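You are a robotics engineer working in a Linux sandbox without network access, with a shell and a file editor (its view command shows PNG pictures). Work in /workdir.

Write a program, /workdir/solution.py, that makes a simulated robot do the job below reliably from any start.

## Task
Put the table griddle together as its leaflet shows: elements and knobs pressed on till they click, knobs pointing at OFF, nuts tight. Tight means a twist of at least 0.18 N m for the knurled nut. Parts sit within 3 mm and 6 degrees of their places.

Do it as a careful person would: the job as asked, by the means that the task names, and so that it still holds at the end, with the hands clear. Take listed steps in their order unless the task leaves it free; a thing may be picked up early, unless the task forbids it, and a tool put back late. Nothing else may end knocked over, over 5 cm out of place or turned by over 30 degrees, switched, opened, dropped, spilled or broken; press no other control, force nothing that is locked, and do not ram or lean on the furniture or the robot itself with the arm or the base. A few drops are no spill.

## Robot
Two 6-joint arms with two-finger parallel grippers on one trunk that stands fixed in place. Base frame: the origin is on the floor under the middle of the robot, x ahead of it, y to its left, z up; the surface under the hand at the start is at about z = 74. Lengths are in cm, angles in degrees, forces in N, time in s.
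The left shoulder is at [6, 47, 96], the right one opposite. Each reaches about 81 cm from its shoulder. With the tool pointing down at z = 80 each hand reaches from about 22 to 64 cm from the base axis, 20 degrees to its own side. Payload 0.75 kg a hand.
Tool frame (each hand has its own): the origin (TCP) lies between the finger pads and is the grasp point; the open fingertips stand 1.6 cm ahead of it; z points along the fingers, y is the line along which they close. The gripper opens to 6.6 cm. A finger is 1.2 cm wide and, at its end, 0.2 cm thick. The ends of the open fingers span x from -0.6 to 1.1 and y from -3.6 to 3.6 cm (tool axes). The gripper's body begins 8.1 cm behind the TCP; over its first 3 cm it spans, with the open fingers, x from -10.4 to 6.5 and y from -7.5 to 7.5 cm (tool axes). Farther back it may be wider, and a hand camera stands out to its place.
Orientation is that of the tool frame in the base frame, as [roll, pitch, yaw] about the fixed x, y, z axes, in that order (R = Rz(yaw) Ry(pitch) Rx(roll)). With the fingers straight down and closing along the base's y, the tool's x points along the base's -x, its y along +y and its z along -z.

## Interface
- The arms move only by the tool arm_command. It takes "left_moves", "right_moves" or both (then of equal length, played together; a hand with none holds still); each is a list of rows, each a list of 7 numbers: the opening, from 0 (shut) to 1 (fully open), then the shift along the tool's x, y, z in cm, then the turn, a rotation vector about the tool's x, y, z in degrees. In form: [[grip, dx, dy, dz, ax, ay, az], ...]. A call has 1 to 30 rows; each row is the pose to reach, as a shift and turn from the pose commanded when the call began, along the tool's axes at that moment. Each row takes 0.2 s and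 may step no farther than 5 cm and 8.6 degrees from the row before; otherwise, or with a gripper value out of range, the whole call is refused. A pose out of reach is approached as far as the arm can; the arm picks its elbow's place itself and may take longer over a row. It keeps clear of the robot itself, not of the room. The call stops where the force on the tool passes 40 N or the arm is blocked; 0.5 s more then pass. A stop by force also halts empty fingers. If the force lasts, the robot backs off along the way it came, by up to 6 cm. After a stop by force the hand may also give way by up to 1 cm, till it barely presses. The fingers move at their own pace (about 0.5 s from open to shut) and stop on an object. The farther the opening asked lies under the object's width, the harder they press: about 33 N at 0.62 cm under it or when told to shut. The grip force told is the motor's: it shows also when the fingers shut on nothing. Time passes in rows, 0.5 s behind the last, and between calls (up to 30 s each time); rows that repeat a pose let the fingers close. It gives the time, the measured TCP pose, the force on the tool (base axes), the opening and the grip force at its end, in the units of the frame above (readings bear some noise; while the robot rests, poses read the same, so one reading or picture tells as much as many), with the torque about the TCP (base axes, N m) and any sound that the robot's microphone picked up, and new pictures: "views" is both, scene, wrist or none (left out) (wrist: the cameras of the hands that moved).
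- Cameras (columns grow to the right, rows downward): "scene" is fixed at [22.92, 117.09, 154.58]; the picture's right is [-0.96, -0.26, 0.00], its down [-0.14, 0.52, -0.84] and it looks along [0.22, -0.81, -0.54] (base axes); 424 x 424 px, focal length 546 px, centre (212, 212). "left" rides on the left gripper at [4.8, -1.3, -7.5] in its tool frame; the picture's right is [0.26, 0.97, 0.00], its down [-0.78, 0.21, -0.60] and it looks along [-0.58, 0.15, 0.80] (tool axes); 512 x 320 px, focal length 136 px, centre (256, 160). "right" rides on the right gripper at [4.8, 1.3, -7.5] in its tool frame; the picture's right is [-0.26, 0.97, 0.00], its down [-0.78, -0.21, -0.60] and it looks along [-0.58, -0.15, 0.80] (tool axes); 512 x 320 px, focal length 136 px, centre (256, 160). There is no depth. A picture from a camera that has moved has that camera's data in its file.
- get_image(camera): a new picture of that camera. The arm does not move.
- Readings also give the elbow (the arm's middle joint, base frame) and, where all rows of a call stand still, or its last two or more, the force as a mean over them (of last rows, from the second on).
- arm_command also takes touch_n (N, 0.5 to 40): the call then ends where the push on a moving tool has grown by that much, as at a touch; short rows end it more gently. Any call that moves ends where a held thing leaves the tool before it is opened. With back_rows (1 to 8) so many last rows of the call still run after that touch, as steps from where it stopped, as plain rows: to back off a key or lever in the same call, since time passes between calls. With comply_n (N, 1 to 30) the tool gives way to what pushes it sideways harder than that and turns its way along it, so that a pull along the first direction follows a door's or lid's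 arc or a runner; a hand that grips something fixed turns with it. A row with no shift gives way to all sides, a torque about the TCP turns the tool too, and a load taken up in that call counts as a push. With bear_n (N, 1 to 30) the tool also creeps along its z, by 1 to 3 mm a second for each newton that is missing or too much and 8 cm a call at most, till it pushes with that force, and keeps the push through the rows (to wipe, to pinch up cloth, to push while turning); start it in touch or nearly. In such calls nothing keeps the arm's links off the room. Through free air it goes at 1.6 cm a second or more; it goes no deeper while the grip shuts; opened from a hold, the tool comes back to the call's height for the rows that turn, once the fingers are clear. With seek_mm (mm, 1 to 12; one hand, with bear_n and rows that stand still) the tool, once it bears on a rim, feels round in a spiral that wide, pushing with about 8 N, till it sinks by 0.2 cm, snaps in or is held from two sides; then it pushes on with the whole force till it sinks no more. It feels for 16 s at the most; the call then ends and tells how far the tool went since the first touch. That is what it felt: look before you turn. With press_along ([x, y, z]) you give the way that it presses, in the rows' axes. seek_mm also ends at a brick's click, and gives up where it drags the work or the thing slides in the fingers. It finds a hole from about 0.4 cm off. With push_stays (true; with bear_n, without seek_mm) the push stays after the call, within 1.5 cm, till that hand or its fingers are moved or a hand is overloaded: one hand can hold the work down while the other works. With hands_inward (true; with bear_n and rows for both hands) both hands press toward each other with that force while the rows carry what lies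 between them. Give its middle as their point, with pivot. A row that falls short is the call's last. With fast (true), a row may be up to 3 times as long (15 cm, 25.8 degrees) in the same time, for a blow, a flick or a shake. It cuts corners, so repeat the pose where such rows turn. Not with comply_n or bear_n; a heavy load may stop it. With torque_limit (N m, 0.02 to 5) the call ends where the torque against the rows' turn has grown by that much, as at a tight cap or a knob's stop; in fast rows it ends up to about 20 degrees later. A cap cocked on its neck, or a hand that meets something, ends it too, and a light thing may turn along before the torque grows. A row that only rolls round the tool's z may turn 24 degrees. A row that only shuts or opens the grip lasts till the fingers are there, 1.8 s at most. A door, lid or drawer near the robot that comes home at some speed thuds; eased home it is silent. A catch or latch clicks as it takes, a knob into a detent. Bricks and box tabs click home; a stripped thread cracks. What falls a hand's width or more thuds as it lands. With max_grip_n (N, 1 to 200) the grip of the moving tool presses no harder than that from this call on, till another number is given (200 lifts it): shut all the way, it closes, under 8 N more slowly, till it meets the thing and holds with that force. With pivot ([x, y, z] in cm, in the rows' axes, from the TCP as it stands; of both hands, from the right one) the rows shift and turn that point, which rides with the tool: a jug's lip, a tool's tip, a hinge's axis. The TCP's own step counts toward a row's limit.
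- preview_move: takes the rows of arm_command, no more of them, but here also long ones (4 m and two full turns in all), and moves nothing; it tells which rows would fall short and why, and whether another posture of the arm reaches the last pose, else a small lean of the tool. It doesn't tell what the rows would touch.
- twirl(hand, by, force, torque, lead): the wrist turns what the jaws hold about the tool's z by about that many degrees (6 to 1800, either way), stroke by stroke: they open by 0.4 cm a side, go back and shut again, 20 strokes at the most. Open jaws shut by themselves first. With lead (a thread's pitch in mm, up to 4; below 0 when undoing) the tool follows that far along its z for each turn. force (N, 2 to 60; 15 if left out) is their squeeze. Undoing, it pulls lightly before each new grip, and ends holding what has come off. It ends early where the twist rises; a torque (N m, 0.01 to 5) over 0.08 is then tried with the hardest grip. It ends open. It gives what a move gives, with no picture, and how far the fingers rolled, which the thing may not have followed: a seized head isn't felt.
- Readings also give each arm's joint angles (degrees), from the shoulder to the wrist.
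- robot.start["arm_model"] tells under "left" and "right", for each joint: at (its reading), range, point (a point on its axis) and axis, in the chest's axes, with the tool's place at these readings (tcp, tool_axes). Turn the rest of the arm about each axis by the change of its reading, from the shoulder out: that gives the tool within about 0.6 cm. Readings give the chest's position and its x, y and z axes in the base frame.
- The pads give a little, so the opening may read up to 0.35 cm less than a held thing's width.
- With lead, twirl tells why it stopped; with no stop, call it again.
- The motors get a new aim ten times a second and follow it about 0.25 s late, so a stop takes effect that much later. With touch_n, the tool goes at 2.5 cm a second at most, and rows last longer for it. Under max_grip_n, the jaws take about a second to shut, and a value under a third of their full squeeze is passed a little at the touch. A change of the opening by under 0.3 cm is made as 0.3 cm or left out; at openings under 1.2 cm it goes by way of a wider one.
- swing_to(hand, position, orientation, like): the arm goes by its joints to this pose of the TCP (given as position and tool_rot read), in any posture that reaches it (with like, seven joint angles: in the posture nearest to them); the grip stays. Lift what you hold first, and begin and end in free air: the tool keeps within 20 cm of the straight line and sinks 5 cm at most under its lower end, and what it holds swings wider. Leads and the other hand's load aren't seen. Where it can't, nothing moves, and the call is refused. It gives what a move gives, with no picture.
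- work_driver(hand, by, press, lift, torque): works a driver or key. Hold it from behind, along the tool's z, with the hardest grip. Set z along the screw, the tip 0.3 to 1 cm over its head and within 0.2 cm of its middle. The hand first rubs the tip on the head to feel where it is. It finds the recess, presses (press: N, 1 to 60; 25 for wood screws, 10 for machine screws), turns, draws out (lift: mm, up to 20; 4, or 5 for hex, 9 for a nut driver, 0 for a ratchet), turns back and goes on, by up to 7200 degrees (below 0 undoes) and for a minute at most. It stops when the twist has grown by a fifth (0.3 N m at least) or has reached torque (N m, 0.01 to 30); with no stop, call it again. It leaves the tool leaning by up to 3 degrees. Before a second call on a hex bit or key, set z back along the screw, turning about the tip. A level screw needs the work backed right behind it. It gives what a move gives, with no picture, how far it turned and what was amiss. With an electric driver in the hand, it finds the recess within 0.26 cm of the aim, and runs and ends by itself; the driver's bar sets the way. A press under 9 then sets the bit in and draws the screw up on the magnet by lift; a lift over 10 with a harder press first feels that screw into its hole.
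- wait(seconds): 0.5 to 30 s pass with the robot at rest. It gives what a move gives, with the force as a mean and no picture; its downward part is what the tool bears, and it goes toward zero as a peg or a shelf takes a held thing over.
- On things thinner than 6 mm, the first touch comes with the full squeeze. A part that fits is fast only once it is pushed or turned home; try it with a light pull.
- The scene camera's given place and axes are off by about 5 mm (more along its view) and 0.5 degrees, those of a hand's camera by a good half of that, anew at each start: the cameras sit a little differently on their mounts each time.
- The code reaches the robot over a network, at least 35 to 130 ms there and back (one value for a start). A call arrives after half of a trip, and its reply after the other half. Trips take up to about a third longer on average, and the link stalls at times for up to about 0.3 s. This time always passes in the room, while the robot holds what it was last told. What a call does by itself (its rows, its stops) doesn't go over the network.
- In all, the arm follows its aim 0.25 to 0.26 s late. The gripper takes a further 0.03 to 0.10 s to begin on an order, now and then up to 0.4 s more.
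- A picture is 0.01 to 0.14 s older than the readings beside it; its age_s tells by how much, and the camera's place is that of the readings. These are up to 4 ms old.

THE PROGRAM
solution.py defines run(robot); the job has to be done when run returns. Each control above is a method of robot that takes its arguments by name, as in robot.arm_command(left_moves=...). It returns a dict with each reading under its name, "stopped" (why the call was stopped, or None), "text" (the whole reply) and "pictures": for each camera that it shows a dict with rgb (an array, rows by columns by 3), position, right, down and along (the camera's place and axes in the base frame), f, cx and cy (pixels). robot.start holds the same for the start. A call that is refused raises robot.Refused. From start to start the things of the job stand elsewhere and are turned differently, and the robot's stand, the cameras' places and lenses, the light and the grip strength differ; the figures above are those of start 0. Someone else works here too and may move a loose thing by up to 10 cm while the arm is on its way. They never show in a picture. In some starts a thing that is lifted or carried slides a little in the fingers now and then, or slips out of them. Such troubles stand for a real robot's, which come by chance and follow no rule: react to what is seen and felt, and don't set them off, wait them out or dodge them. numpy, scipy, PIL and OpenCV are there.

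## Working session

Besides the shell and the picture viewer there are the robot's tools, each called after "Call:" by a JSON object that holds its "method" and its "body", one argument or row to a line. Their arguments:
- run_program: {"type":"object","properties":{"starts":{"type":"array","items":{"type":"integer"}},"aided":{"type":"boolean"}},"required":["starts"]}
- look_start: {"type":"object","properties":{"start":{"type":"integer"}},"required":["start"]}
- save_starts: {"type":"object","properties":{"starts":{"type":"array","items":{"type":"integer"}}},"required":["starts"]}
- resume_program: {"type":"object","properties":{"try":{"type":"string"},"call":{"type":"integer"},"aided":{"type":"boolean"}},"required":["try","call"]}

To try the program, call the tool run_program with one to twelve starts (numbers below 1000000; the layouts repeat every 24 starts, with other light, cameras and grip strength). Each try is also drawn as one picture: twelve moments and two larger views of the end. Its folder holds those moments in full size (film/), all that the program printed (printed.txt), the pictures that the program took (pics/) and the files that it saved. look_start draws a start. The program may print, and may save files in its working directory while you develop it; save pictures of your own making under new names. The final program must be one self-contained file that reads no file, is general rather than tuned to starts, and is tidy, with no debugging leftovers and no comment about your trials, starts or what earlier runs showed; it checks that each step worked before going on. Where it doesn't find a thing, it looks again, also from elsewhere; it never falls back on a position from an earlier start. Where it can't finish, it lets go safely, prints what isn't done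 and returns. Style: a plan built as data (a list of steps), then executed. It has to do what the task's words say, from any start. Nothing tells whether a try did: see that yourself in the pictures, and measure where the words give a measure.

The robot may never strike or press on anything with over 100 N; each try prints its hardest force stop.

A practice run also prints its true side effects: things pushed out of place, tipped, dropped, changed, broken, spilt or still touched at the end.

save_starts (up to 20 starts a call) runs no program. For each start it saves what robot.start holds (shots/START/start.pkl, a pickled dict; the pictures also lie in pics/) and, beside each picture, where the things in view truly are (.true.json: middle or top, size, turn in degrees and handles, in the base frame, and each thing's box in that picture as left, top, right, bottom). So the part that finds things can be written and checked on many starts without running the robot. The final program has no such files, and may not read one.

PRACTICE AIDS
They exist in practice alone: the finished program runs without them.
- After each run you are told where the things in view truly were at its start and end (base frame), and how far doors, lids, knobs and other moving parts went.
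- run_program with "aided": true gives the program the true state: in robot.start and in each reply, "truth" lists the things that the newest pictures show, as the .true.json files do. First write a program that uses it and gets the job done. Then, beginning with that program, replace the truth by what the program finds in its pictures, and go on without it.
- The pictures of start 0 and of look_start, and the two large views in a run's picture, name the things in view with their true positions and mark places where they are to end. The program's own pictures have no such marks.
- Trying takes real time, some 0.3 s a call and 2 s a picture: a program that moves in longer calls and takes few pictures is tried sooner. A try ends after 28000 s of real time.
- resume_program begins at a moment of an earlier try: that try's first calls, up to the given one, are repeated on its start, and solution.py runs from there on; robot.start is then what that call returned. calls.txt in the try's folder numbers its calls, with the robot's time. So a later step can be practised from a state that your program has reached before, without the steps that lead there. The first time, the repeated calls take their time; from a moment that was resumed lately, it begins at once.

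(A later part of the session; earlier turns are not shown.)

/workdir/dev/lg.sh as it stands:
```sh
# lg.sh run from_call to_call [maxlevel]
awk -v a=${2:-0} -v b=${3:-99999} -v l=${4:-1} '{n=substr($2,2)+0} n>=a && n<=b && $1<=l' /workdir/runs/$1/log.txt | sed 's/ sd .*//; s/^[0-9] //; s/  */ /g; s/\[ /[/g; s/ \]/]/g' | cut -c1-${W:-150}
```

```bash
cd /workdir/dev/src; cat e_kinematics.py f_arm.py
```

```text
# --------------------------------------------------------------------------------------
# Kinematics. The joints are waist, shoulder, elbow, forearm roll, wrist and hand roll.
# --------------------------------------------------------------------------------------

HANDS = ("left", "right")
SHOULDERS = {"left": np.array([6.0, 47.0, 96.0]), "right": np.array([6.0, -47.0, 96.0])}
UPPER_ARM, FOREARM, HAND_LENGTH = np.array([5.955, 0.0, 30.0]), 30.0, 19.975
LINKS = np.array([0 * UP, 0 * UP, UPPER_ARM, FOREARM * UP, 0 * UP, HAND_LENGTH * UP])
AXES = (2, 1, 1, 2, 1, 2)
JOINT_LOW = np.array([-120.0, -60.0, 22.0, -100.0, 8.0, -172.0])
JOINT_HIGH = np.array([120.0, 69.3, 150.0, 100.0, 122.0, 172.0])
TRUNK_EDGE = np.array([16.3, 82.9])
HAND_BALLS = np.array([(x, side * y, z, radius) for side in (-1, 1) for x, y, z, radius in (
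    (0.1, 3.1, -1, 3.4), (0.15, 3.9, -5.3, 4.5), (-0.2, 4.8, -8.5, 4.6), (-10.1, 1.4, -11.6, 2.6),
    (6.1, 0.6, -8.6, 1.7), (0, 2, -20, 5))])


def joint_frames(hand, joints):
    """The frames of the six joints; the last is that of the tool."""
    frames, pose = [], shift(*SHOULDERS[hand])
    for link, axis, angle in zip(LINKS, AXES, np.moveaxis(joints, -1, 0) * RAD):
        step, a, b = np.tile(shift(*link), (*angle.shape, 1, 1)), (axis + 1) % 3, (axis + 2) % 3
        step[..., a, a] = step[..., b, b] = np.cos(angle)
        step[..., b, a], step[..., a, b] = np.sin(angle), -np.sin(angle)
        pose = pose @ step
        frames.append(pose)
    return frames


def tool_pose(hand, joints):
    return joint_frames(hand, joints)[-1]


def jacobian(hand, joints):
    """The tool's twist, in its own frame, for one degree of each joint."""
    frames = joint_frames(hand, joints)
    back = inverse(frames[-1])
    return np.array([adjoint(back @ frame)[:, 3 + axis] for frame, axis in zip(frames, AXES)]).T


def joints_for(hand, poses):
    """Joint angles, elbow up, for one tool pose or many. Too far off, the arm is straight."""
    wrist = poses[..., :3, 3] - HAND_LENGTH * poses[..., :3, 2] - SHOULDERS[hand]
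    x, y, z = np.moveaxis(wrist, -1, 0)
    upper, crook = norm(UPPER_ARM), np.arctan2(UPPER_ARM[0], UPPER_ARM[2])
    span = np.clip(np.linalg.norm(wrist, axis=-1), 1.0, upper + FOREARM - 1e-6)
    waist = np.arctan2(y, x)
    shoulder = (np.arctan2(np.hypot(x, y), z) - crook
                - np.arccos((upper ** 2 + span ** 2 - FOREARM ** 2) / (2 * upper * span)))
    elbow = crook + np.arccos((span ** 2 - upper ** 2 - FOREARM ** 2) / (2 * upper * FOREARM))
    x, y, z = np.moveaxis(poses[..., :3, :3], (-2, -1), (0, 1))
    x, y = np.cos(waist) * x + np.sin(waist) * y, np.cos(waist) * y - np.sin(waist) * x
    cos, sin = np.cos(shoulder + elbow), np.sin(shoulder + elbow)
    x, z = cos * x - sin * z, cos * z + sin * x
    return np.stack([waist, shoulder, elbow, np.arctan2(y[2], x[2]),
                     np.arccos(np.clip(z[2], -1, 1)), np.arctan2(z[1], -z[0])], axis=-1) / RAD


def joint_margin(joints):
    """How many degrees the joints stay inside their working ranges."""
    return np.minimum(joints - JOINT_LOW, JOINT_HIGH - joints).min(axis=-1)


def trunk_gap(hand, joints):
    """How far the hand stays from the beam that carries the arms."""
    balls = carry(tool_pose(hand, joints), HAND_BALLS[:, :3])
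    outside = np.maximum(balls[..., ::2] - TRUNK_EDGE, 0)
    return (np.linalg.norm(outside, axis=-1) - HAND_BALLS[:, 3]).min(axis=-1)


@dataclass
class Calibration:
    """What an arm's joint readings are off by, and where its camera sits on the tool."""
    hand: str
    mount: np.ndarray
    offsets: np.ndarray = field(default_factory=lambda: np.zeros(6))

    def camera(self, joints):
        return tool_pose(self.hand, joints + self.offsets) @ self.mount


def calibrate(calibrations, sightings, landmarks):
    """Fits joint offsets and the poses of landmarks on the table to what the cameras saw.

    A sighting is (hand, joint readings, landmark number, fit). Returns each one's misfit.
    """
    size = 12 + 3 * len(landmarks)
    prior = np.r_[np.tile([2.0, 1.0, 1.0, 4.0, 2.0, 3.0], 2) ** -2, np.full(size - 12, 1e-6)]
    wobble = spread(0.05, 0.05, 0.05, 0.2, 0.2, 0.2)
    for tolerance in (50, 20, 8, 4, 3, 3):
        normal, pull, misfits = np.diag(prior), np.zeros(size), []
        pull[:12] = -prior[:12] * np.concatenate([calibrations[hand].offsets for hand in HANDS])
        for hand, joints, number, fit in sightings:
            known, column = calibrations[hand], 6 * HANDS.index(hand)
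            error = to_twist(inverse(known.camera(joints)) @ landmarks[number] @ inverse(fit.pose))
            slope = np.zeros((6, size))
            slope[:, column:column + 6] = (adjoint(inverse(known.mount))
                                           @ jacobian(hand, joints + known.offsets))
            slope[:, 12 + 3 * number:15 + 3 * number] = -adjoint(fit.pose)[:, [0, 1, 5]]
            unsure = np.linalg.inv(fit.information + 1e-3 * np.eye(6))
            weight = np.linalg.inv(moved_spread(fit.pose, unsure) + wobble)
            misfits.append(np.sqrt(error @ weight @ error))
            weight /= 1 + (misfits[-1] / tolerance) ** 4
            normal += slope.T @ weight @ slope
            pull += slope.T @ weight @ error
        step = np.linalg.solve(normal, pull)
        for hand, change in zip(HANDS, step[:12].reshape(2, 6)):
            calibrations[hand].offsets = calibrations[hand].offsets + change
        for number, (x, y, yaw) in enumerate(step[12:].reshape(-1, 3)):
            landmarks[number] = landmarks[number] @ flat_pose(x, y, 0, yaw)
    return np.array(misfits)
# --------------------------------------------------------------------------------------
# The arms. Poses are where the tool truly is; aims are the joint angles it is told.
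# --------------------------------------------------------------------------------------

ROW_CM, ROW_DEGREES, ROW_ROLL, ROWS_PER_CALL = 4.8, 8.3, 23.0, 30
ROLL = np.eye(6)[5]
STIFFNESS = np.array([105.0, 460.0, 395.0, 135.0, 240.0, 18.0])  # N cm for each degree
WAIST_STRAIN = 6.7  # the waist's motor gives out a little beyond this many degrees

# Friction leaves each joint about this far from its aim after it moved up or down its range.
# The arm's weight adds a sag that grows as it reaches out.
LAGS = np.array([(-0.13, 0.08, 0.13, -0.12, -0.3, -0.13), (0.13, 1.6, 0.6, 0.17, 0.08, 0.13)])
SAG = np.array([0.0, 0.6, 0.34, 0.0, 0.0, 0.0])
RUN_UP = np.array([0.3, 0.0, 0.6, 0.4, 0.3, 0.4])


class Trouble(Exception):
    """A step did not work out as planned."""


class Missing(Trouble):
    """A thing is not seen where it was."""

    def __init__(self, thing):
        super().__init__(f"the {thing.name} is not seen where it should be")
        self.thing = thing


class Impasse(Trouble):
    """Trying again would not help."""


class Arm:
    def __init__(self, robot, hand):
        self.robot, self.hand = robot, hand
        self.side = 1 if hand == "left" else -1
        self.friction = LAGS.copy()
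        self.mishaps = []
        self.opening = OPEN
        self.load = self.held = self.gripped = self.origin = None
        self.clicked = False
        self.read(robot.start)
        self.aim, self.aim_known = self.joints, False
        picture = Picture(robot.start["pictures"][hand])
        self.known = Calibration(hand, inverse(tool_pose(hand, self.joints)) @ picture.pose)

    def read(self, reply):
        pose = shift(*reply[self.hand + "_position"])
        pose[:3, :3] = Rotation.from_euler("xyz", reply[self.hand + "_tool_rot"], True).as_matrix()
        self.joints = joints_for(self.hand, pose)
        self.width = reply[self.hand + "_grip_width"]
        for sound in re.findall(r"\b(?:snap|click|pop)\b", reply["text"]):
            self.clicked = sound != "pop"
        self.force = np.array(reply[self.hand + "_contact_force"])

    @property
    def pose(self):
        return tool_pose(self.hand, self.joints + self.known.offsets)

    @property
    def lags(self):
        return self.lags_at(self.joints)

    def lags_at(self, joints):
        return self.friction + SAG * max(joints[1] / 60, 0) ** 3

    def joints_at(self, poses):
        return joints_for(self.hand, poses) - self.known.offsets

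    def margin(self, poses):
        return joint_margin(self.joints_at(poses))

    def picture(self, masked=True):
        picture = Picture(self.robot.get_image(camera=self.hand)["pictures"][self.hand])
        picture.hand, picture.joints = self.hand, self.joints
        picture.pose = self.known.camera(self.joints)
        if masked:
            picture.covered = finger_mask(picture, self.known.mount, self.width)
        picture.n = self.robot._n  #D
        return picture

    def lose_aim(self):
        """Rows count from the last aim. After a stop, that is only known roughly."""
        self.aim = np.clip(self.joints - self.lags.mean(axis=0), JOINT_LOW, JOINT_HIGH)
        self.aim_known = False

    def fix_aim(self):
        """In free air, sets the aim anew."""
        if not self.aim_known:
            pose = tool_pose(self.hand, self.aim)
            like = np.insert(self.aim * (-self.side, 1, 1, -self.side, 1, -self.side), 2, 0)
            angles = Rotation.from_matrix(pose[:3, :3]).as_euler("xyz", degrees=True)
            try:
                self.read(self.robot.swing_to(hand=self.hand, position=pose[:3, 3].tolist(),
                                              orientation=angles.tolist(), like=like.tolist()))
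            except self.robot.Refused:
                return
            self.aim_known = True

    def line(self, start, end, speed):
        """Joint readings, a row apart, that take the tool straight from one to another."""
        first, last = tool_pose(self.hand, start), tool_pose(self.hand, end)
        swing = norm((jacobian(self.hand, (start + end) / 2) @ (end - start))[3:])
        rows = int(max(norm((last - first)[:3, 3]) / (0.2 * speed), swing / 7.5)) + 1
        steps = np.r_[0.4, np.ones(rows - 1), 0.5, 0.15] if rows > 2 else np.ones(rows)
        path = []
        for part in np.cumsum(steps) / steps.sum():
            between = start + part * (end - start)
            pose = tool_pose(self.hand, between)
            pose[:3, 3] = (first + part * (last - first))[:3, 3]
            joints = between + wrap(joints_for(self.hand, pose) - between)
            path.append(np.clip(joints, JOINT_LOW, JOINT_HIGH))
        return path

    def aims_for(self, path, least=0.02):
        """The aims that draw the joints along a path in spite of their friction."""
        aims, aim, reached = [], self.aim, self.joints
        for joints in path:
            moves = np.abs(joints - reached) > least
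            aim = np.where(moves, joints - np.where(joints > reached, *self.lags_at(joints)), aim)
            reached = np.where(moves, joints, reached)
            aims.append(aim)
        return aims

    def track(self, *poses, speed=20.0):
        """The aims that go straight from pose to pose through free air."""
        path = [self.joints]
        for pose in poses:
            path += self.line(path[-1], self.joints_at(pose), speed)
        return self.aims_for(path[1:] + path[-1:])

    def move(self, *poses, speed=20.0, opening=None):
        self.play(self.track(*poses, speed=speed), opening)

    def glide(self, poses, speed):
        """Goes along closely spaced poses, speeding up and slowing down gently."""
        poses = np.array([self.pose, *poses])
        steps = [to_twist(inverse(a) @ b) for a, b in zip(poses, poses[1:])]
        rows = np.cumsum([0] + [max(norm(step[:3]) / (0.2 * speed), norm(step[3:]) / 7, 1e-6) for step in steps])
        paces = np.r_[0.25, 0.5, 0.75, np.ones(max(int(rows[-1]) - 2, 0)), 0.75, 0.5, 0.25, 0]
        times = np.cumsum(paces) / paces.sum() * rows[-1]
        self.play(self.aims_for(np.array([np.interp(times, rows, joint) for joint in self.joints_at(poses).T]).T))

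    def play(self, aims, opening=None):
        if opening is not None:
            self.opening = opening
        play_together({self: aims})

    def grip(self, opening):
        self.play([self.aim] * 2, opening)

    def slopes(self, point):
        """How a point of the tool shifts, and the tool turns, for one degree of each joint."""
        slopes = adjoint(shift(*-point)) @ jacobian(self.hand, self.joints + self.known.offsets)
        return np.kron(np.eye(2), self.pose[:3, :3]) @ slopes

    def error(self, pose, point):
        """The shift of a point of the tool, and the turn, that would take it to a pose."""
        now = self.pose
        return np.r_[carry(pose, point) - carry(now, point), to_twist(pose @ inverse(now))[3:]]

    def strain(self, force, point=BITE):
        """How far the aims must lie beyond the joints to put a force on a point of the tool."""
        return self.slopes(point)[:3].T @ force / RAD / STIFFNESS

    def lean(self, force):
        """The strain for a sideways force. The wrist is given more, against its friction."""
        return self.strain(force) * (1, 1, 1, 1, 3, 1)

    def steps(self, point, way):
        """The joint steps that shift a point of the tool a short way while the elbow rests."""
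        slopes = self.slopes(point) * np.c_[[1, 1, 1, 0.02, 0.02, 0.1]] * (1, 1, 0, 1, 1, 1)
        return np.linalg.pinv(slopes, 1e-5)[:, :3] @ way

    def approach(self, pose, point=BITE, clear=0.0, beyond=0.0):
        """Comes down on a pose precisely: every joint takes a run-up and slows down.

        Over the last clear cm the way is straight down. Beyond is for feeling what lies there.
        """
        goal, down = self.joints_at(pose), self.steps(point, -UP)
        ways = np.where(down < -0.02, -1, 1)
        path = [self.joints - down * max(clear + 0.6 + self.error(pose, point)[2], 0)]
        for left in (1, 1, 0.65, 0.4, 0.2, 0.07, 0):
            path.append(goal - down * (clear + 0.7 * left) - ways * RUN_UP * left)
        for left in np.linspace(1, 0, int(np.ceil((clear + beyond) / 0.22)) + 1)[1:]:
            path.append(goal + down * (beyond - (clear + beyond) * left ** 1.4))
        self.play(self.aims_for(path, 1e-6))
        if not beyond:
            slot = (ways < 0) * 1, range(6)
            self.friction[slot] += 0.3 * np.clip(self.joints - self.aim - self.lags[slot], -0.3, 0.3)
        note(3, "approach", self.error(pose, point), "lag", self.joints - self.aim, "F", self.force)  #D

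    def arrive(self, pose, clear):
        """Approaches a pose, and again if the first time leaves the fingers off their place."""
        drift = np.zeros(3)
        for _ in range(3):
            self.approach(shift(*drift) @ pose, clear=clear)
            error = self.error(pose, BITE)[:3]
            if norm(error) > 1.0:
                raise Trouble("the hand does not get to its place")
            if norm(error * (0.5, 0.5, 1)) < 0.17:
                return
            drift += 0.4 * error

    def land(self, pose, point):
        """Comes down short of a pose, and goes on in small steps until something bears the tool."""
        self.approach(raised(pose, 0.35), point, 0.3, 0.05)
        start = self.error(pose, point)[2]
        for way in np.arange(0.1, 1.2, 0.1):
            self.ramp(self.steps(point, -0.1 * UP), 1)
            note(3, "land", way, self.error(pose, point)[2] - start, self.force)  #D
            if self.error(pose, point)[2] - start < way - 0.13:
                return

    def ramp(self, steps, rows, **options):
        """Moves the aims on by some steps, evenly."""
        play_together({self: np.linspace(self.aim, self.aim + steps, rows + 1)[1:]}, **options)

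    def relax(self):
        """Stops pushing."""
        self.ramp(self.joints - self.lags.mean(axis=0) - self.aim, 2)

    def bear(self, force, point=BITE):
        """Presses down with about this force on what the tool touches."""
        strain = self.strain(-force * UP, point)
        self.ramp(self.joints + strain - np.where(strain > 0, *self.lags) - self.aim, 4)

    def sway(self, force):
        """Leans to all sides in turn, and twists a little to and fro."""
        angles = np.arange(12) * np.pi / 3
        self.play([self.aim + self.lean(force * np.array([np.cos(angle), np.sin(angle), 0]))
                   + ROLL * 0.7 * force * np.sin(angle / 2) for angle in angles] + [self.aim])

    def rub(self, force):
        """Leans one way and then the other in a light touch, and presses down at each end."""
        self.bear(2)
        strokes = ((0.5, 0), (1, 0), (1, 0), (1, 0), (1, 4), (1, 8), (1, 8), (0.5, 2), (0, 0))
        self.play([self.aim + self.lean(side * part * force) + self.strain(-down * UP)
                   for side in (1, -1) for part, down in strokes])


def play_together(tracks, **options):
    """Sends aims for one arm or both. Rows too long for one step are split."""
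    arms, rows = list(tracks), [np.array([arm.aim for arm in tracks])]
    for row in range(max(map(len, tracks.values()))):
        ahead = [np.clip([track[min(row, len(track) - 1)] for track in tracks.values()],
                         JOINT_LOW - 0.6, JOINT_HIGH + 0.6)]
        while ahead:
            steps = [to_twist(inverse(tool_pose(arm.hand, old)) @ tool_pose(arm.hand, new))
                     for arm, old, new in zip(arms, rows[-1], ahead[-1])]
            if all(norm(step[:3]) < ROW_CM and norm(step[3:]) < (ROW_DEGREES if norm(step[:5]) > 1e-6 else ROW_ROLL)
                   for step in steps):
                rows.append(ahead.pop())
            else:
                ahead.append((rows[-1] + ahead[-1]) / 2)
    for first in range(1, len(rows), ROWS_PER_CALL):
        batch, moves = np.array(rows[first:first + ROWS_PER_CALL]), {}
        for arm, aims in zip(arms, np.swapaxes(batch, 0, 1)):
            back, grip = inverse(tool_pose(arm.hand, arm.aim)), min(arm.opening / OPEN, 1.0)
            moves[arm.hand + "_moves"] = [
                np.r_[grip, to_twist(back @ tool_pose(arm.hand, aim))].tolist() for aim in aims]
        reply = arms[0].robot.arm_command(**moves, **options)
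        for arm, aim in zip(arms, batch[-1]):
            arm.read(reply)
            arm.aim = aim
            if reply["stopped"] or f"{arm.hand} hand out of reach" in reply["text"]:
                arm.lose_aim()
        # A call also ends where open fingers come off a thing that both have touched; that does no harm.
        came_off = re.search(r"row (\d+).*left the tool", reply["stopped"] or "")
        if came_off and all(arm.opening for arm in arms):
            left = rows[first + int(came_off[1]):] or rows[-1:]
            return play_together(dict(zip(arms, np.swapaxes(left, 0, 1))), **options)
        if reply["stopped"]:
            raise Trouble(f"the arm stopped ({reply['stopped']})")
```

View /workdir/v/a.png

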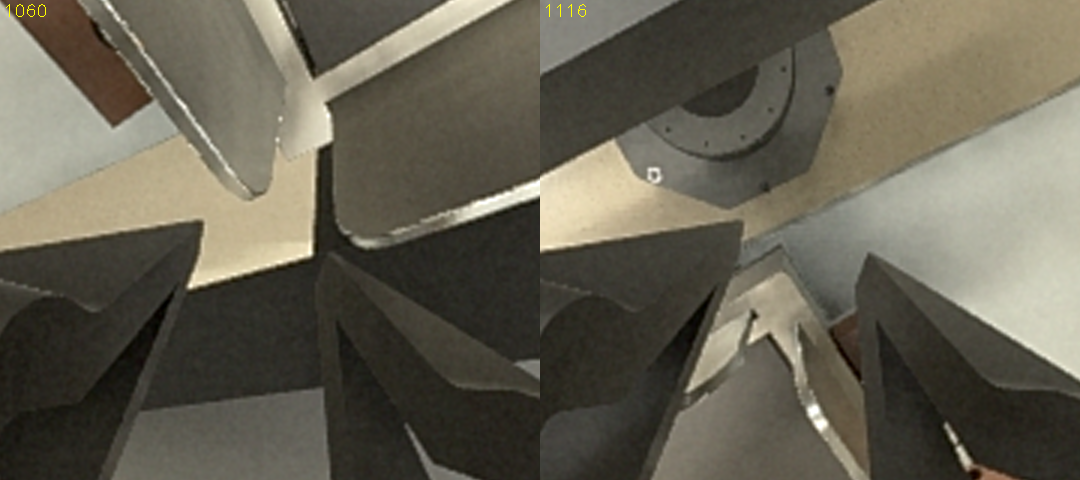

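View /workdir/v/b.png

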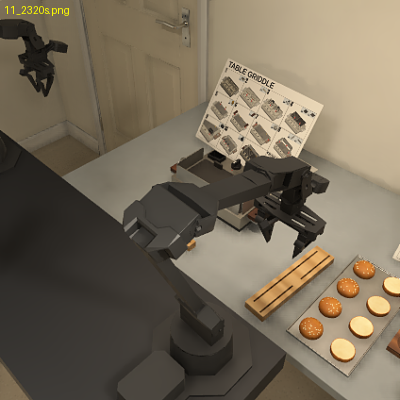

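```bash
cd /workdir/dev; for r in 75 82 86 89; do echo "--- $r"; W=170 sh lg.sh 034_start$r 0 2000 1 | grep -E 'rub|press|CHECK (ceramic|heating)|pop' ; done | cut -c1-170 | head -120
```

```text
--- 75
[393 654s] rub [0.07 -0.1 0.17 -0.26 -0.06 -0.05] [-2.6 -2.7 6.2]
[400 664s] CHECK ceramic rest seated 0.85 astray 0.86 share 0.83 [-0.13 0.05 0.07] [2.04 1.19 -0.51] True
[434 725s] rub [0.04 0.1 -0.01 0.13 -0.19 0.2] [1.1 1.5 11.4]
[441 735s] CHECK ceramic rest seated 0.8 astray 0.87 share 0.82 [0.12 0.1 0.02] [2.16 2.41 0.04] True
[455 763s] press 10 [0.03 -0.04 0.08] [0.6 1.4 16.4]
[456 764s] press 16 [0.03 -0.05 0.07] [0.1 0.4 20.3]
[457 766s] press 21 [0.02 -0.01 -0.03] [3.8 5. 26.9]
[462 771s] CHECK heating element seated 0.76 astray 0.76 share 0.91 [-0. -0.04 -0.02] [-0.03 0.03 -0.05] True
[478 808s] press 10 [0.03 0.05 0.13] [-0.3 -0.5 16.7]
[479 809s] press 16 [0.03 0.03 0.12] [-0.1 1.2 21.8]
[480 811s] press 21 [0. -0.01 -0.01] [0.6 3.7 26.1]
[485 816s] CHECK heating element seated 0.84 astray 0.85 share 0.84 [-0. 0.03 -0.05] [-0.41 -0.5 -0.08] True
[978 1881s] press 10 [0.07 -0.01 0.03] [4.7 5.9 12.]
[979 1882s] press 16 [0.13 0.01 -0.07] [-0.8 -0.8 17.4]
[998 1916s] press 10 [0.05 -0.03 0.04] [3.5 1.9 12.5]
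[999 1917s] press 16 [0.07 -0.01 -0.06] [6.5 5.7 19.4]
[1021 1964s] press 10 [-0.02 0.04 0.14] [1.8 1.4 14.9]
[1022 1965s] press 16 [0.01 0.05 0.05] [2.5 1.1 17.7]
--- 82
[292 482s] rub [-0.1 -0.04 0.12 -0.23 0.04 0.34] [-1.9 -3.9 3.8]
[299 492s] CHECK ceramic rest seated 0.78 astray 0.78 share 0.81 [-0.15 0.01 0.08] [-0.74 1.1 -0.38] True
[336 553s] rub [0.07 0.04 0.16 0.21 0.03 0.07] [2.5 6.3 6.9]
[343 563s] CHECK ceramic rest seated 0.82 astray 0.82 share 0.8 [-0.12 0.01 0.02] [-0.33 1.07 -0.25] True
[358 594s] press 10 [0.05 0.02 0.14] [1.9 2. 14.9]
[359 595s] press 16 [0.05 -0.01 0.13] [-1.2 -1.6 18.9]
[360 596s] press 21 [0.03 -0.01 0.03] [1.8 2.1 21.6]
[365 602s] CHECK heating element seated 0.66 astray 0.69 share 0.88 [-0.01 -0.03 -0.02] [-0.8 -0.2 0.05] True
[436 736s] press 10 [0.11 0.02 0.14] [-1.1 1.2 14.9]
[437 738s] press 16 [0.09 -0.02 0.12] [-1.3 -2. 19.7]
[438 739s] press 21 [0.1 -0.05 0.05] [2.7 3.7 23.4]
[443 744s] CHECK heating element seated 0.72 astray 0.72 share 0.66 [-0.02 0.07 -0.02] [0.13 -0.06 -0.15] True
[915 1725s] press 10 [-0.01 -0.01 0.04] [-0.6 0.5 12.4]
[916 1727s] press 16 [-0.01 -0.08 -0.07] [3.5 -7.5 20.2]
[936 1762s] press 10 [0.05 -0.02 0.07] [-1.8 2.1 14.3]
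[937 1763s] press 16 [0.05 -0.02 -0.04] [-0.7 1.7 20.]
[958 1802s] press 10 [0.06 -0.01 0.13] [0. -0.4 16.1]
[959 1804s] press 16 [0.04 0.05 0.02] [0.6 -1.1 24.3]
--- 86
[296 523s] rub [-0.03 0.14 0.22 0.14 -0.82 -0.13] [-3.1 -2.4 4.5]
[303 533s] CHECK ceramic rest seated 0.82 astray 0.84 share 0.8 [-0.11 -0.01 -0.02] [-2.71 0.01 -0.28] True
[339 594s] rub [0.03 -0.05 0.15 -0.27 0.1 -0.45] [-3.5 -3. 8.3]
[346 605s] CHECK ceramic rest seated 0.83 astray 0.84 share 0.82 [-0.03 0.03 -0.05] [1.29 0.6 -0.24] True
[361 637s] press 10 [0.05 0.08 0.09] [-3.7 -2.3 16.]
[362 638s] press 16 [0.02 0.06 -0.03] [-1.6 -1.8 20.]
[367 643s] CHECK heating element seated 0.73 astray 0.74 share 0.87 [0.02 -0.02 -0.] [0.13 0.23 0.12] True
[383 679s] press 10 [-0.02 0.05 0.06] [-1. -2.3 11.7]
[384 681s] press 16 [-0.03 0.04 0.02] [3.8 7.3 19.9]
[385 682s] press 21 [-0.05 0.06 -0.08] [-2.9 -5.5 22.]
[390 688s] CHECK heating element seated 0.82 astray 0.81 share 0.9 [-0.01 0.03 -0.04] [-0.32 -0.5 -0.46] True
[877 1765s] press 10 [0.07 0.03 0.09] [4. -3.2 16.7]
[878 1766s] press 16 [0.08 0.04 -0.] [1.1 -0.1 19.3]
[899 1805s] press 10 [-0.01 -0.01 0.12] [5.1 4.2 12.5]
[900 1806s] press 16 [-0.03 0.05 0.01] [7. 7.3 20.9]
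[923 1856s] press 10 [0.02 -0.01 0.06] [2.5 -5.3 13.9]
--- 89
[281 455s] rub [0.03 -0.07 0.1 -0.05 0.15 -0.] [-0.9 -0.2 4.7]
[288 465s] CHECK ceramic rest seated 0.76 astray 0.78 share 0.8 [-0.19 0.01 -0.14] [0.9 3.6 -0.56] False
[290 467s] CHECK ceramic rest seated 0.79 astray 0.81 share 0.8 [0.02 -0.04 -0.24] [0.43 -0.95 0.3] True
[324 523s] rub [0.07 0.14 0.03 0.13 -0.26 0.09] [-1.9 -2.7 12.]
[331 532s] CHECK ceramic rest seated 0.8 astray 0.82 share 0.83 [0. 0.04 -0.] [2.63 -0.91 -0.46] True
[347 565s] press 10 [0.05 -0. 0.06] [-2. -3.1 11.5]
[348 567s] press 16 [0.04 -0.02 0.04] [1. 1. 18.8]
[349 568s] press 21 [0.03 -0.03 0.05] [-0.3 -1.2 22.3]
[350 569s] press 25 [0.05 -0.01 -0.07] [5.4 9.5 27.5]
[355 574s] CHECK heating element seated 0.82 astray 0.82 share 0.78 [-0.02 0.03 -0.02] [0.02 -0.32 -0.41] True
[427 710s] press 10 [-0.01 0.02 0.03] [1.2 1.5 13.7]
[428 711s] press 16 [0.01 0.06 0.01] [-5.3 -5.9 20.2]
[429 712s] press 21 [-0. 0.01 -0.08] [2. 4. 26.5]
[434 717s] CHECK heating element seated 0.66 astray 0.66 share 0.83 [-0. -0.02 -0.05] [0.97 0.25 -0.01] True
[885 1640s] press 10 [0.07 0.06 0.09] [3.8 -8.3 15.1]
[886 1642s] press 16 [0.07 0.02 0.02] [-0.4 3. 17.2]
[908 1682s] press 10 [0.1 0.08 0.09] [3. -7.2 14.9]
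[909 1683s] press 16 [0.1 0.09 0.09] [3.3 -7.2 19.7]
[910 1684s] press 21 [0.11 0.05 0.01] [4.7 -7.9 25.5]
[930 1719s] press 10 [0.05 0.04 0.12] [1.8 -3.5 15.3]
[931 1720s] press 16 [0.07 0.03 0.02] [3.8 -6.8 19.2]
```

```bash
cd /workdir/dev/src; cat g_kinds.py h_world.py
```

```text
# --------------------------------------------------------------------------------------
# The kinds of things: how each is recognised, gripped and fitted.
# --------------------------------------------------------------------------------------

ANY = (-9, 9)


@dataclass
class Grip:
    """The tool's pose in a thing's frame. A skewed grip turns the thing square as it closes."""
    pose: np.ndarray
    width: float
    cost: float = 0.0
    skew: float = 0.0
    up: np.ndarray = field(default_factory=UP.copy)

    def square(self):
        point = carry(self.pose, BITE)
        return Grip(shift(*point) @ turn(*-self.skew * self.up) @ shift(*-point) @ self.pose, self.width)

    @property
    def opening(self):
        angle = abs(self.skew) * RAD
        return min(self.width / np.cos(angle) + 2.2 * np.tan(angle) + 1.3, OPEN)


@dataclass(eq=False)
class Kind:
    shape: Shape
    period: float = 360.0       # the turn after which it looks the same; 0 if it is round
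    sure: float = 0.55          # a fit of this quality leaves no doubt
    tints: tuple = (ANY,) * 3   # the ranges of its tint
    bites: tuple = ()           # x, y, height of the fingertips, yaw, width, cost
    lean: float = 48.0          # how far the tool may lean in a grip
    entry: float = 0.0          # how far above its seat it first meets the base
    play: float = 0.08          # how far off it may be and still go in
    rim: float = 0.0            # how far above its seat the fingertips have to stay
    fixing: str = "lay"         # lay, slot, click or screw
    leeway: float = 0.33        # how far off its seat a picture may show it
    bulk: float = 1.0           # how hard it is to find a spot to set it down
    snug: tuple = ()            # a force that squares it against a wall of its seat
    rub: tuple = ()             # a force that slides it along its seat, in case one end lies on the rim
    pats: tuple = ()            # like the bites, for pressing it home with the fingertips
    toppled: tuple = ()         # the postures in which it may lie after a fall, with their bites

    @property
    def bed(self):
        """How far it has to sink at its seat's mouth to show that it is going in."""
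        return 0.33 if self.fixing == "screw" else min(0.7 * self.entry, 0.62)

    def yaws(self):
        return np.arange(0, 360, self.period or 20)

    def drop(self, grip_pose):
        """How far above its seat the fingers have to let go of it."""
        return max(self.rim - carry(grip_pose, TIPS)[:, 2].min(), 0)

    def postures(self):
        return [np.eye(4)] + [posture for posture, _ in self.toppled]

    def grips(self, skews=(0,), posture=0):
        """The grips for one of its postures."""
        grips, is_round = [], not self.period and not posture
        for (x, y, height, yaw, width, cost), side, lean, skew in itertools.product(
                self.toppled[posture - 1][1] if posture else self.bites, self.yaws() if is_round else (0, 180),
                np.arange(-self.lean, self.lean + 1, 6), (0,) if is_round else skews):
            bite = BITE * (0.2 if self.fixing == "screw" else 1, 1, 1)
            pose = flat_pose(x, y, 0, yaw + side + skew) @ turn(y=lean) @ DOWN @ shift(*-bite)
            pose = inverse(self.postures()[posture]) @ raised(pose, height - carry(pose, TIPS)[:, 2].min())
            grips.append(Grip(pose, width, cost + (lean / 24) ** 2 + abs(skew) / 6, skew, self.postures()[posture][2, :3]))
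        return grips


def rest_shape():
    shape = slab_shape(3.5, 0.7, 1.17, step=0.2)
    shape.samples[shape.samples[:, 2] > 1.16, 7] = LIT
    return shape


def plate_kind(ribbed):
    return Kind(plate_shape(ribbed), 360, 0.58, ((-9, -0.1), ANY, ANY),
                [(0, -5.69, 0.95, 0, 0.6, 0)], 42, DECK - LEDGE, bulk=6, snug=(0, -6, 0))


def guard_kind(half):
    return Kind(guard_shape(half), 180, 0.5, lean=36, entry=DECK - GROOVE, fixing="slot", leeway=1.2, bulk=20,
                bites=[(x, 0, 4.6, 0, 0.27, abs(x) / 4) for x in (0, -3, 3)])


KINDS = {
    "base": Kind(base_shape()),
    "leaflet": Kind(leaflet_shape(), bulk=20),
    "rack": Kind(rack_shape(), 360, 0.47, bulk=20),
    "flat plate": plate_kind(False),
    "ribbed plate": plate_kind(True),
    "heating element": Kind(element_shape(), 360, 0.62, ((-9, 0), ANY, ANY),
                            [(0, 0.1, 0.45, 90, 3.6, 0)], 42, 0.65, 0.06, fixing="click", bulk=6,
                            pats=[(0, 0, 1.47, yaw, 0, 0) for yaw in (0, 45, 90, 135)]),
    "side handle": Kind(slab_shape(1.7, 4.8, 1.4, DARK, (-3.2, 0, 3.2)), 180, 0.56,
                        ((-9, -0.2), (0.12, 9), ANY),
                        [(0, y, 0.75, 90, 3.4, abs(y)) for y in (0, -2.5, 2.5)], 48, 2.5, 0.06, 1.45,
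                        pats=[(0, 0, 1.4, 0, 4.0, 0), (0, 0, 1.4, 90, 2.0, 3)]),
    "grease cup": Kind(cup_shape(), 180, 0.56, ((-9, -0.2), ANY, ANY),
                       [(0, 0, 1.75, 0, 3.4, 0.7), (0, 0, 1.75, 90, 5.2, 0)], 42, DECK - WELL),
    "pin block": Kind(slab_shape(1.38, 3.2, 2.1, EITHER, (-2, 2), DARK), 180, 0.6,
                      ((-0.4, 0.5), (0.1, 9), (0.15, 9)),
                      [(0, y, 0.9, 90, 2.76, abs(y) / 2) for y in (0, -1.5, 1.5)]),
    "ceramic rest": Kind(rest_shape(), 180, 0.6, ((0.12, 9), (-0.12, 0.12), (-0.15, 0.15)),
                         [(x, 0, 0.55, 0, 1.4, abs(x) / 2) for x in (0, -2, 2)], 48, 0.6, 0.12, 0.62,
                         leeway=0.28, bulk=1.5, rub=(5, 0, 0)),
    "knob": Kind(knob_shape(), 360, 0.53, ((-9, -0.3), ANY, ANY),
                 [(0, 0, 1.2, 90, 0.9, 0), (0, 0, 1.2, 0, 3.13, 0.7)], 42, 0.9, 0.06, fixing="click",
                 pats=[(0, 0, 2.35, 90, 0, 0)]),
    "lock pin": Kind(pin_shape(), 0, 0.57, (ANY, ANY, (0.2, 9)),
                     [(0, 0, 2.05, 0, 1.56, 0)], 48, 1.7, rim=1.75,
                     toppled=[(shift(-2.6, 0, 0.78) @ turn(y=90), [(0, 0, 0.2, 0, 1.56, 0)])]),
    "knurled nut": Kind(nut_shape(), 0, 0.52, (ANY, (-0.2, 0.2), (-0.25, 0.25)),
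                        [(0, 0, 0.35, 0, 2.54, 0)], 48, 1.1, 0.06, fixing="screw"),
    "short guard": guard_kind(6.0),
    "long guard": guard_kind(12.5),
}

# What the table holds besides the base and the guards in their rack; one plate is ribbed.
INVENTORY = {"rack": 1, "flat plate": 2, "heating element": 2, "side handle": 2, "grease cup": 1,
             "pin block": 1, "ceramic rest": 2, "knob": 3, "lock pin": 2, "knurled nut": 2}
# --------------------------------------------------------------------------------------
# What is known about the table and the things on it.
# --------------------------------------------------------------------------------------


@dataclass(eq=False)
class Thing:
    name: str
    pose: np.ndarray
    seat: np.ndarray = None     # its pose in the base's frame, once it is fitted
    home: np.ndarray = None     # where it stood before it was moved out of the way
    refits: int = 0             # how often it was seen off its seat
    # How it is raised and tilted from standing on the table; None while that is not known.
    posture: np.ndarray = field(default_factory=shift)

    @property
    def kind(self):
        return KINDS[self.name]

    @property
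    def middle(self):
        return carry(self.pose, self.kind.shape.samples[:, :3].mean(axis=0))

    @property
    def lie(self):
        """Which of its kind's postures it is nearest to."""
        return int(np.argmax([posture[2, :3] @ self.pose[2, :3] for posture in self.kind.postures()]))

    @property
    def resting_pose(self):
        if self.posture is None:
            return self.pose
        level = self.pose @ inverse(self.posture)
        return flat_pose(*level[:2, 3], TABLE, yaw_of(level)) @ self.posture

    def covers(self, points, margin):
        """Whether points lie over the thing's outline, grown by a margin."""
        outline = self.kind.shape.samples[:, :2]
        inside = carry(inverse(self.pose), points)[..., :2]
        return ((inside > outline.min(axis=0) - margin)
                & (inside < outline.max(axis=0) + margin)).all(axis=-1)


class Relief:
    """The height of everything on the table, shrunk or grown sideways by several margins."""
    CELL, LOW, SIZE = 0.25, np.array([0.0, -80.0]), (420, 640)

    def __init__(self, things):
        heights = np.full(self.SIZE, TABLE, np.float32)
        hulls = [carry(thing.pose, hull) for thing in things for hull in thing.kind.shape.hulls()]
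        for hull in sorted(hulls, key=lambda hull: hull[:, 2].max()):
            cells = np.round((hull[:, :2] - self.LOW) / self.CELL)[:, ::-1].astype(np.int32)
            cv2.fillConvexPoly(heights, cv2.convexHull(cells), hull[:, 2].max())
        self.maps = {0: heights}

    def depth(self, poses, points, margin):
        """How far the lowest of some points, carried by each pose, lies under the relief."""
        if margin not in self.maps:
            size = 2 * round(abs(margin) / self.CELL) + 1
            disc = cv2.getStructuringElement(cv2.MORPH_ELLIPSE, (size, size))
            self.maps[margin] = (cv2.dilate if margin > 0 else cv2.erode)(self.maps[0], disc)
        points = carry(poses, points)
        cells = np.round((points[..., :2] - self.LOW) / self.CELL).astype(int)
        cells = np.clip(cells, 0, np.array(self.SIZE) - 1)
        return (self.maps[margin][cells[..., 0], cells[..., 1]] - points[..., 2]).max(axis=-1)


class World:
    def __init__(self):
        self.things = []
        self.corner = None

    def named(self, name):
        return [thing for thing in self.things if thing.name == name]

    def loose(self, name):
        return [thing for thing in self.named(name) if thing.seat is None]

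    @property
    def base(self):
        return self.things[0]

    @property
    def fitted(self):
        return [thing for thing in self.things if thing.seat is not None]

    def put(self, thing, pose):
        """Notes where a thing is. What is fitted to the base goes along with it."""
        thing.pose = pose
        for part in self.fitted if thing is self.base else ():
            part.pose = pose @ part.seat

    def settle(self):
        """Levels the poses: a hand's camera sees heights and tilts as they suit that hand alone."""
        for thing in self.things:
            self.put(thing, thing.resting_pose)

    def relief(self, *without):
        return Relief([thing for thing in self.things if thing not in without])

    def in_work_area(self, points, margin):
        """Whether points are over the part of the table that belongs to this job."""
        x, y, _ = np.moveaxis(carry(inverse(self.corner), points), -1, 0)
        right = max([rack.pose[1, 3] - 6 for rack in self.named("rack")], default=-99)
        return (x > margin) & (x < 60) & (y < -margin) & (points[..., 1] > right + margin)

    def fit(self, picture, thing, doubt, pose=None):
        """Fits a thing to a picture, near the given pose or where it was last seen."""
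        back = inverse(picture.pose)
        others = [(other.kind.shape, back @ other.pose) for other in self.things
                  if other is not thing and other.name != "leaflet"]
        pose = thing.pose if pose is None else pose
        shaded = thing.posture is None or self.base.covers(pose[:3, 3], 2.0)
        if thing.posture is not None:
            doubt = moved_spread(inverse(thing.posture), doubt)
        return locate(picture, thing.kind.shape, back @ pose, doubt, others, shaded)

    def judge(self, pictures, thing):
        """Refines a guess in the two pictures that show it best; returns the mean quality."""
        kind = thing.kind
        points = carry(thing.pose, kind.shape.samples[::len(kind.shape.samples) // 30, :3])
        pictures = sorted(pictures, key=lambda p: -np.mean(TopView.sharpness(p, points) ** 0.25))[:2]
        large = thing.name in ("flat plate", "ribbed plate", "rack")
        turns = kind.period or tilt_of(thing.pose) > 45
        doubt = spread(0.35, 0.35, 0.1, 0.2, 0.2, 4 if large else 10 if turns else 0.1)
        step = 90 if "plate" in thing.name else 180 if thing.name in ("knob", "rack") else 360
        low, high = np.array(kind.tints).T
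        tints = [tint(p, kind.shape, inverse(p.pose) @ thing.pose) for p in pictures]
        if not any(((low < value) & (value < high)).all() for value in tints):
            return 0.0
        options = [[self.fit(picture, thing, doubt, thing.pose @ turn(z=yaw)) for picture in pictures]
                   for yaw in range(0, 360, step)]
        fits = max(options, key=lambda fits: sum(fit.quality for fit in fits))
        best = np.argmax([fit.quality for fit in fits])
        thing.pose = pictures[best].pose @ fits[best].pose
        for picture in pictures:
            picture.forget()
        return np.mean([fit.quality for fit in fits])

    def candidates(self, view, name, count, posture):
        """Things of a kind that a top view shows outside the known ones, with their quality."""
        kind, found = KINDS[name], []
        span = 90 if "plate" in name else 360 if tilt_of(posture) else kind.period
        on_table = posture[2, 3] < FLOOR
        known = self.things if on_table else self.named(name)
        for pose, _ in itertools.islice(view.guesses(kind.shape, span, posture), 300):
            sure = [thing for quality, thing in found if quality > kind.sure]
            if len(found) >= (count + 1 if len(sure) >= count else count + 6):
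                break
            thing = Thing(name, pose, posture=posture)
            if (self.in_work_area(carry(pose, kind.shape.samples[:, :3]), -2.4).all()
                    and (on_table or self.base.covers(thing.middle, 0))
                    and not any(other.covers(thing.middle, 0.5) for other in known + sure)):
                quality = self.judge(view.pictures, thing)
                if quality:
                    found.append((quality, thing))
        note(2, "candidates", name, [(round(float(q), 2), *t.pose[:2, 3].round(1).tolist()) for q, t in found])  #D
        return found


def table_share(pictures, corner, base):
    """How much of the strip inside a corner's edges has the hue of the table around the base."""
    strip = carry(corner @ shift(2, -2), table_shape().samples[:, :3])
    around = carry(base.pose, [turn(z=angle)[:3, 0] * (23, 16, 0) for angle in range(0, 360, 5)])
    alike = []
    for hand in HANDS:
        inside, table = (np.concatenate([picture.hues(points) for picture in pictures if picture.hand == hand])
                         for points in (strip, around))
        alike += list(np.abs(inside - np.median(table)) < 0.15)
    return np.mean(alike)


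def ribbing(pictures, plate):
    """How strongly a plate's face is striped at the pitch of the ribs."""
    x, y = np.meshgrid(np.arange(-48, 48) * 1.263 / 12, np.linspace(-3.5, 3.5, 12))
    points = carry(plate.pose, np.stack([x, y, np.full_like(x, 0.66)], axis=-1))
    strength = 0.0
    for picture in sorted(pictures, key=lambda p: -TopView.sharpness(p, points).min())[:3]:
        face = sample(picture.rgb, picture.project(carry(inverse(picture.pose), points)))
        spectrum = np.abs(np.fft.rfft(np.gradient(np.log(face.mean(axis=(0, 2)) + 8))))
        strength += spectrum[8] + spectrum[16]
    return strength
```

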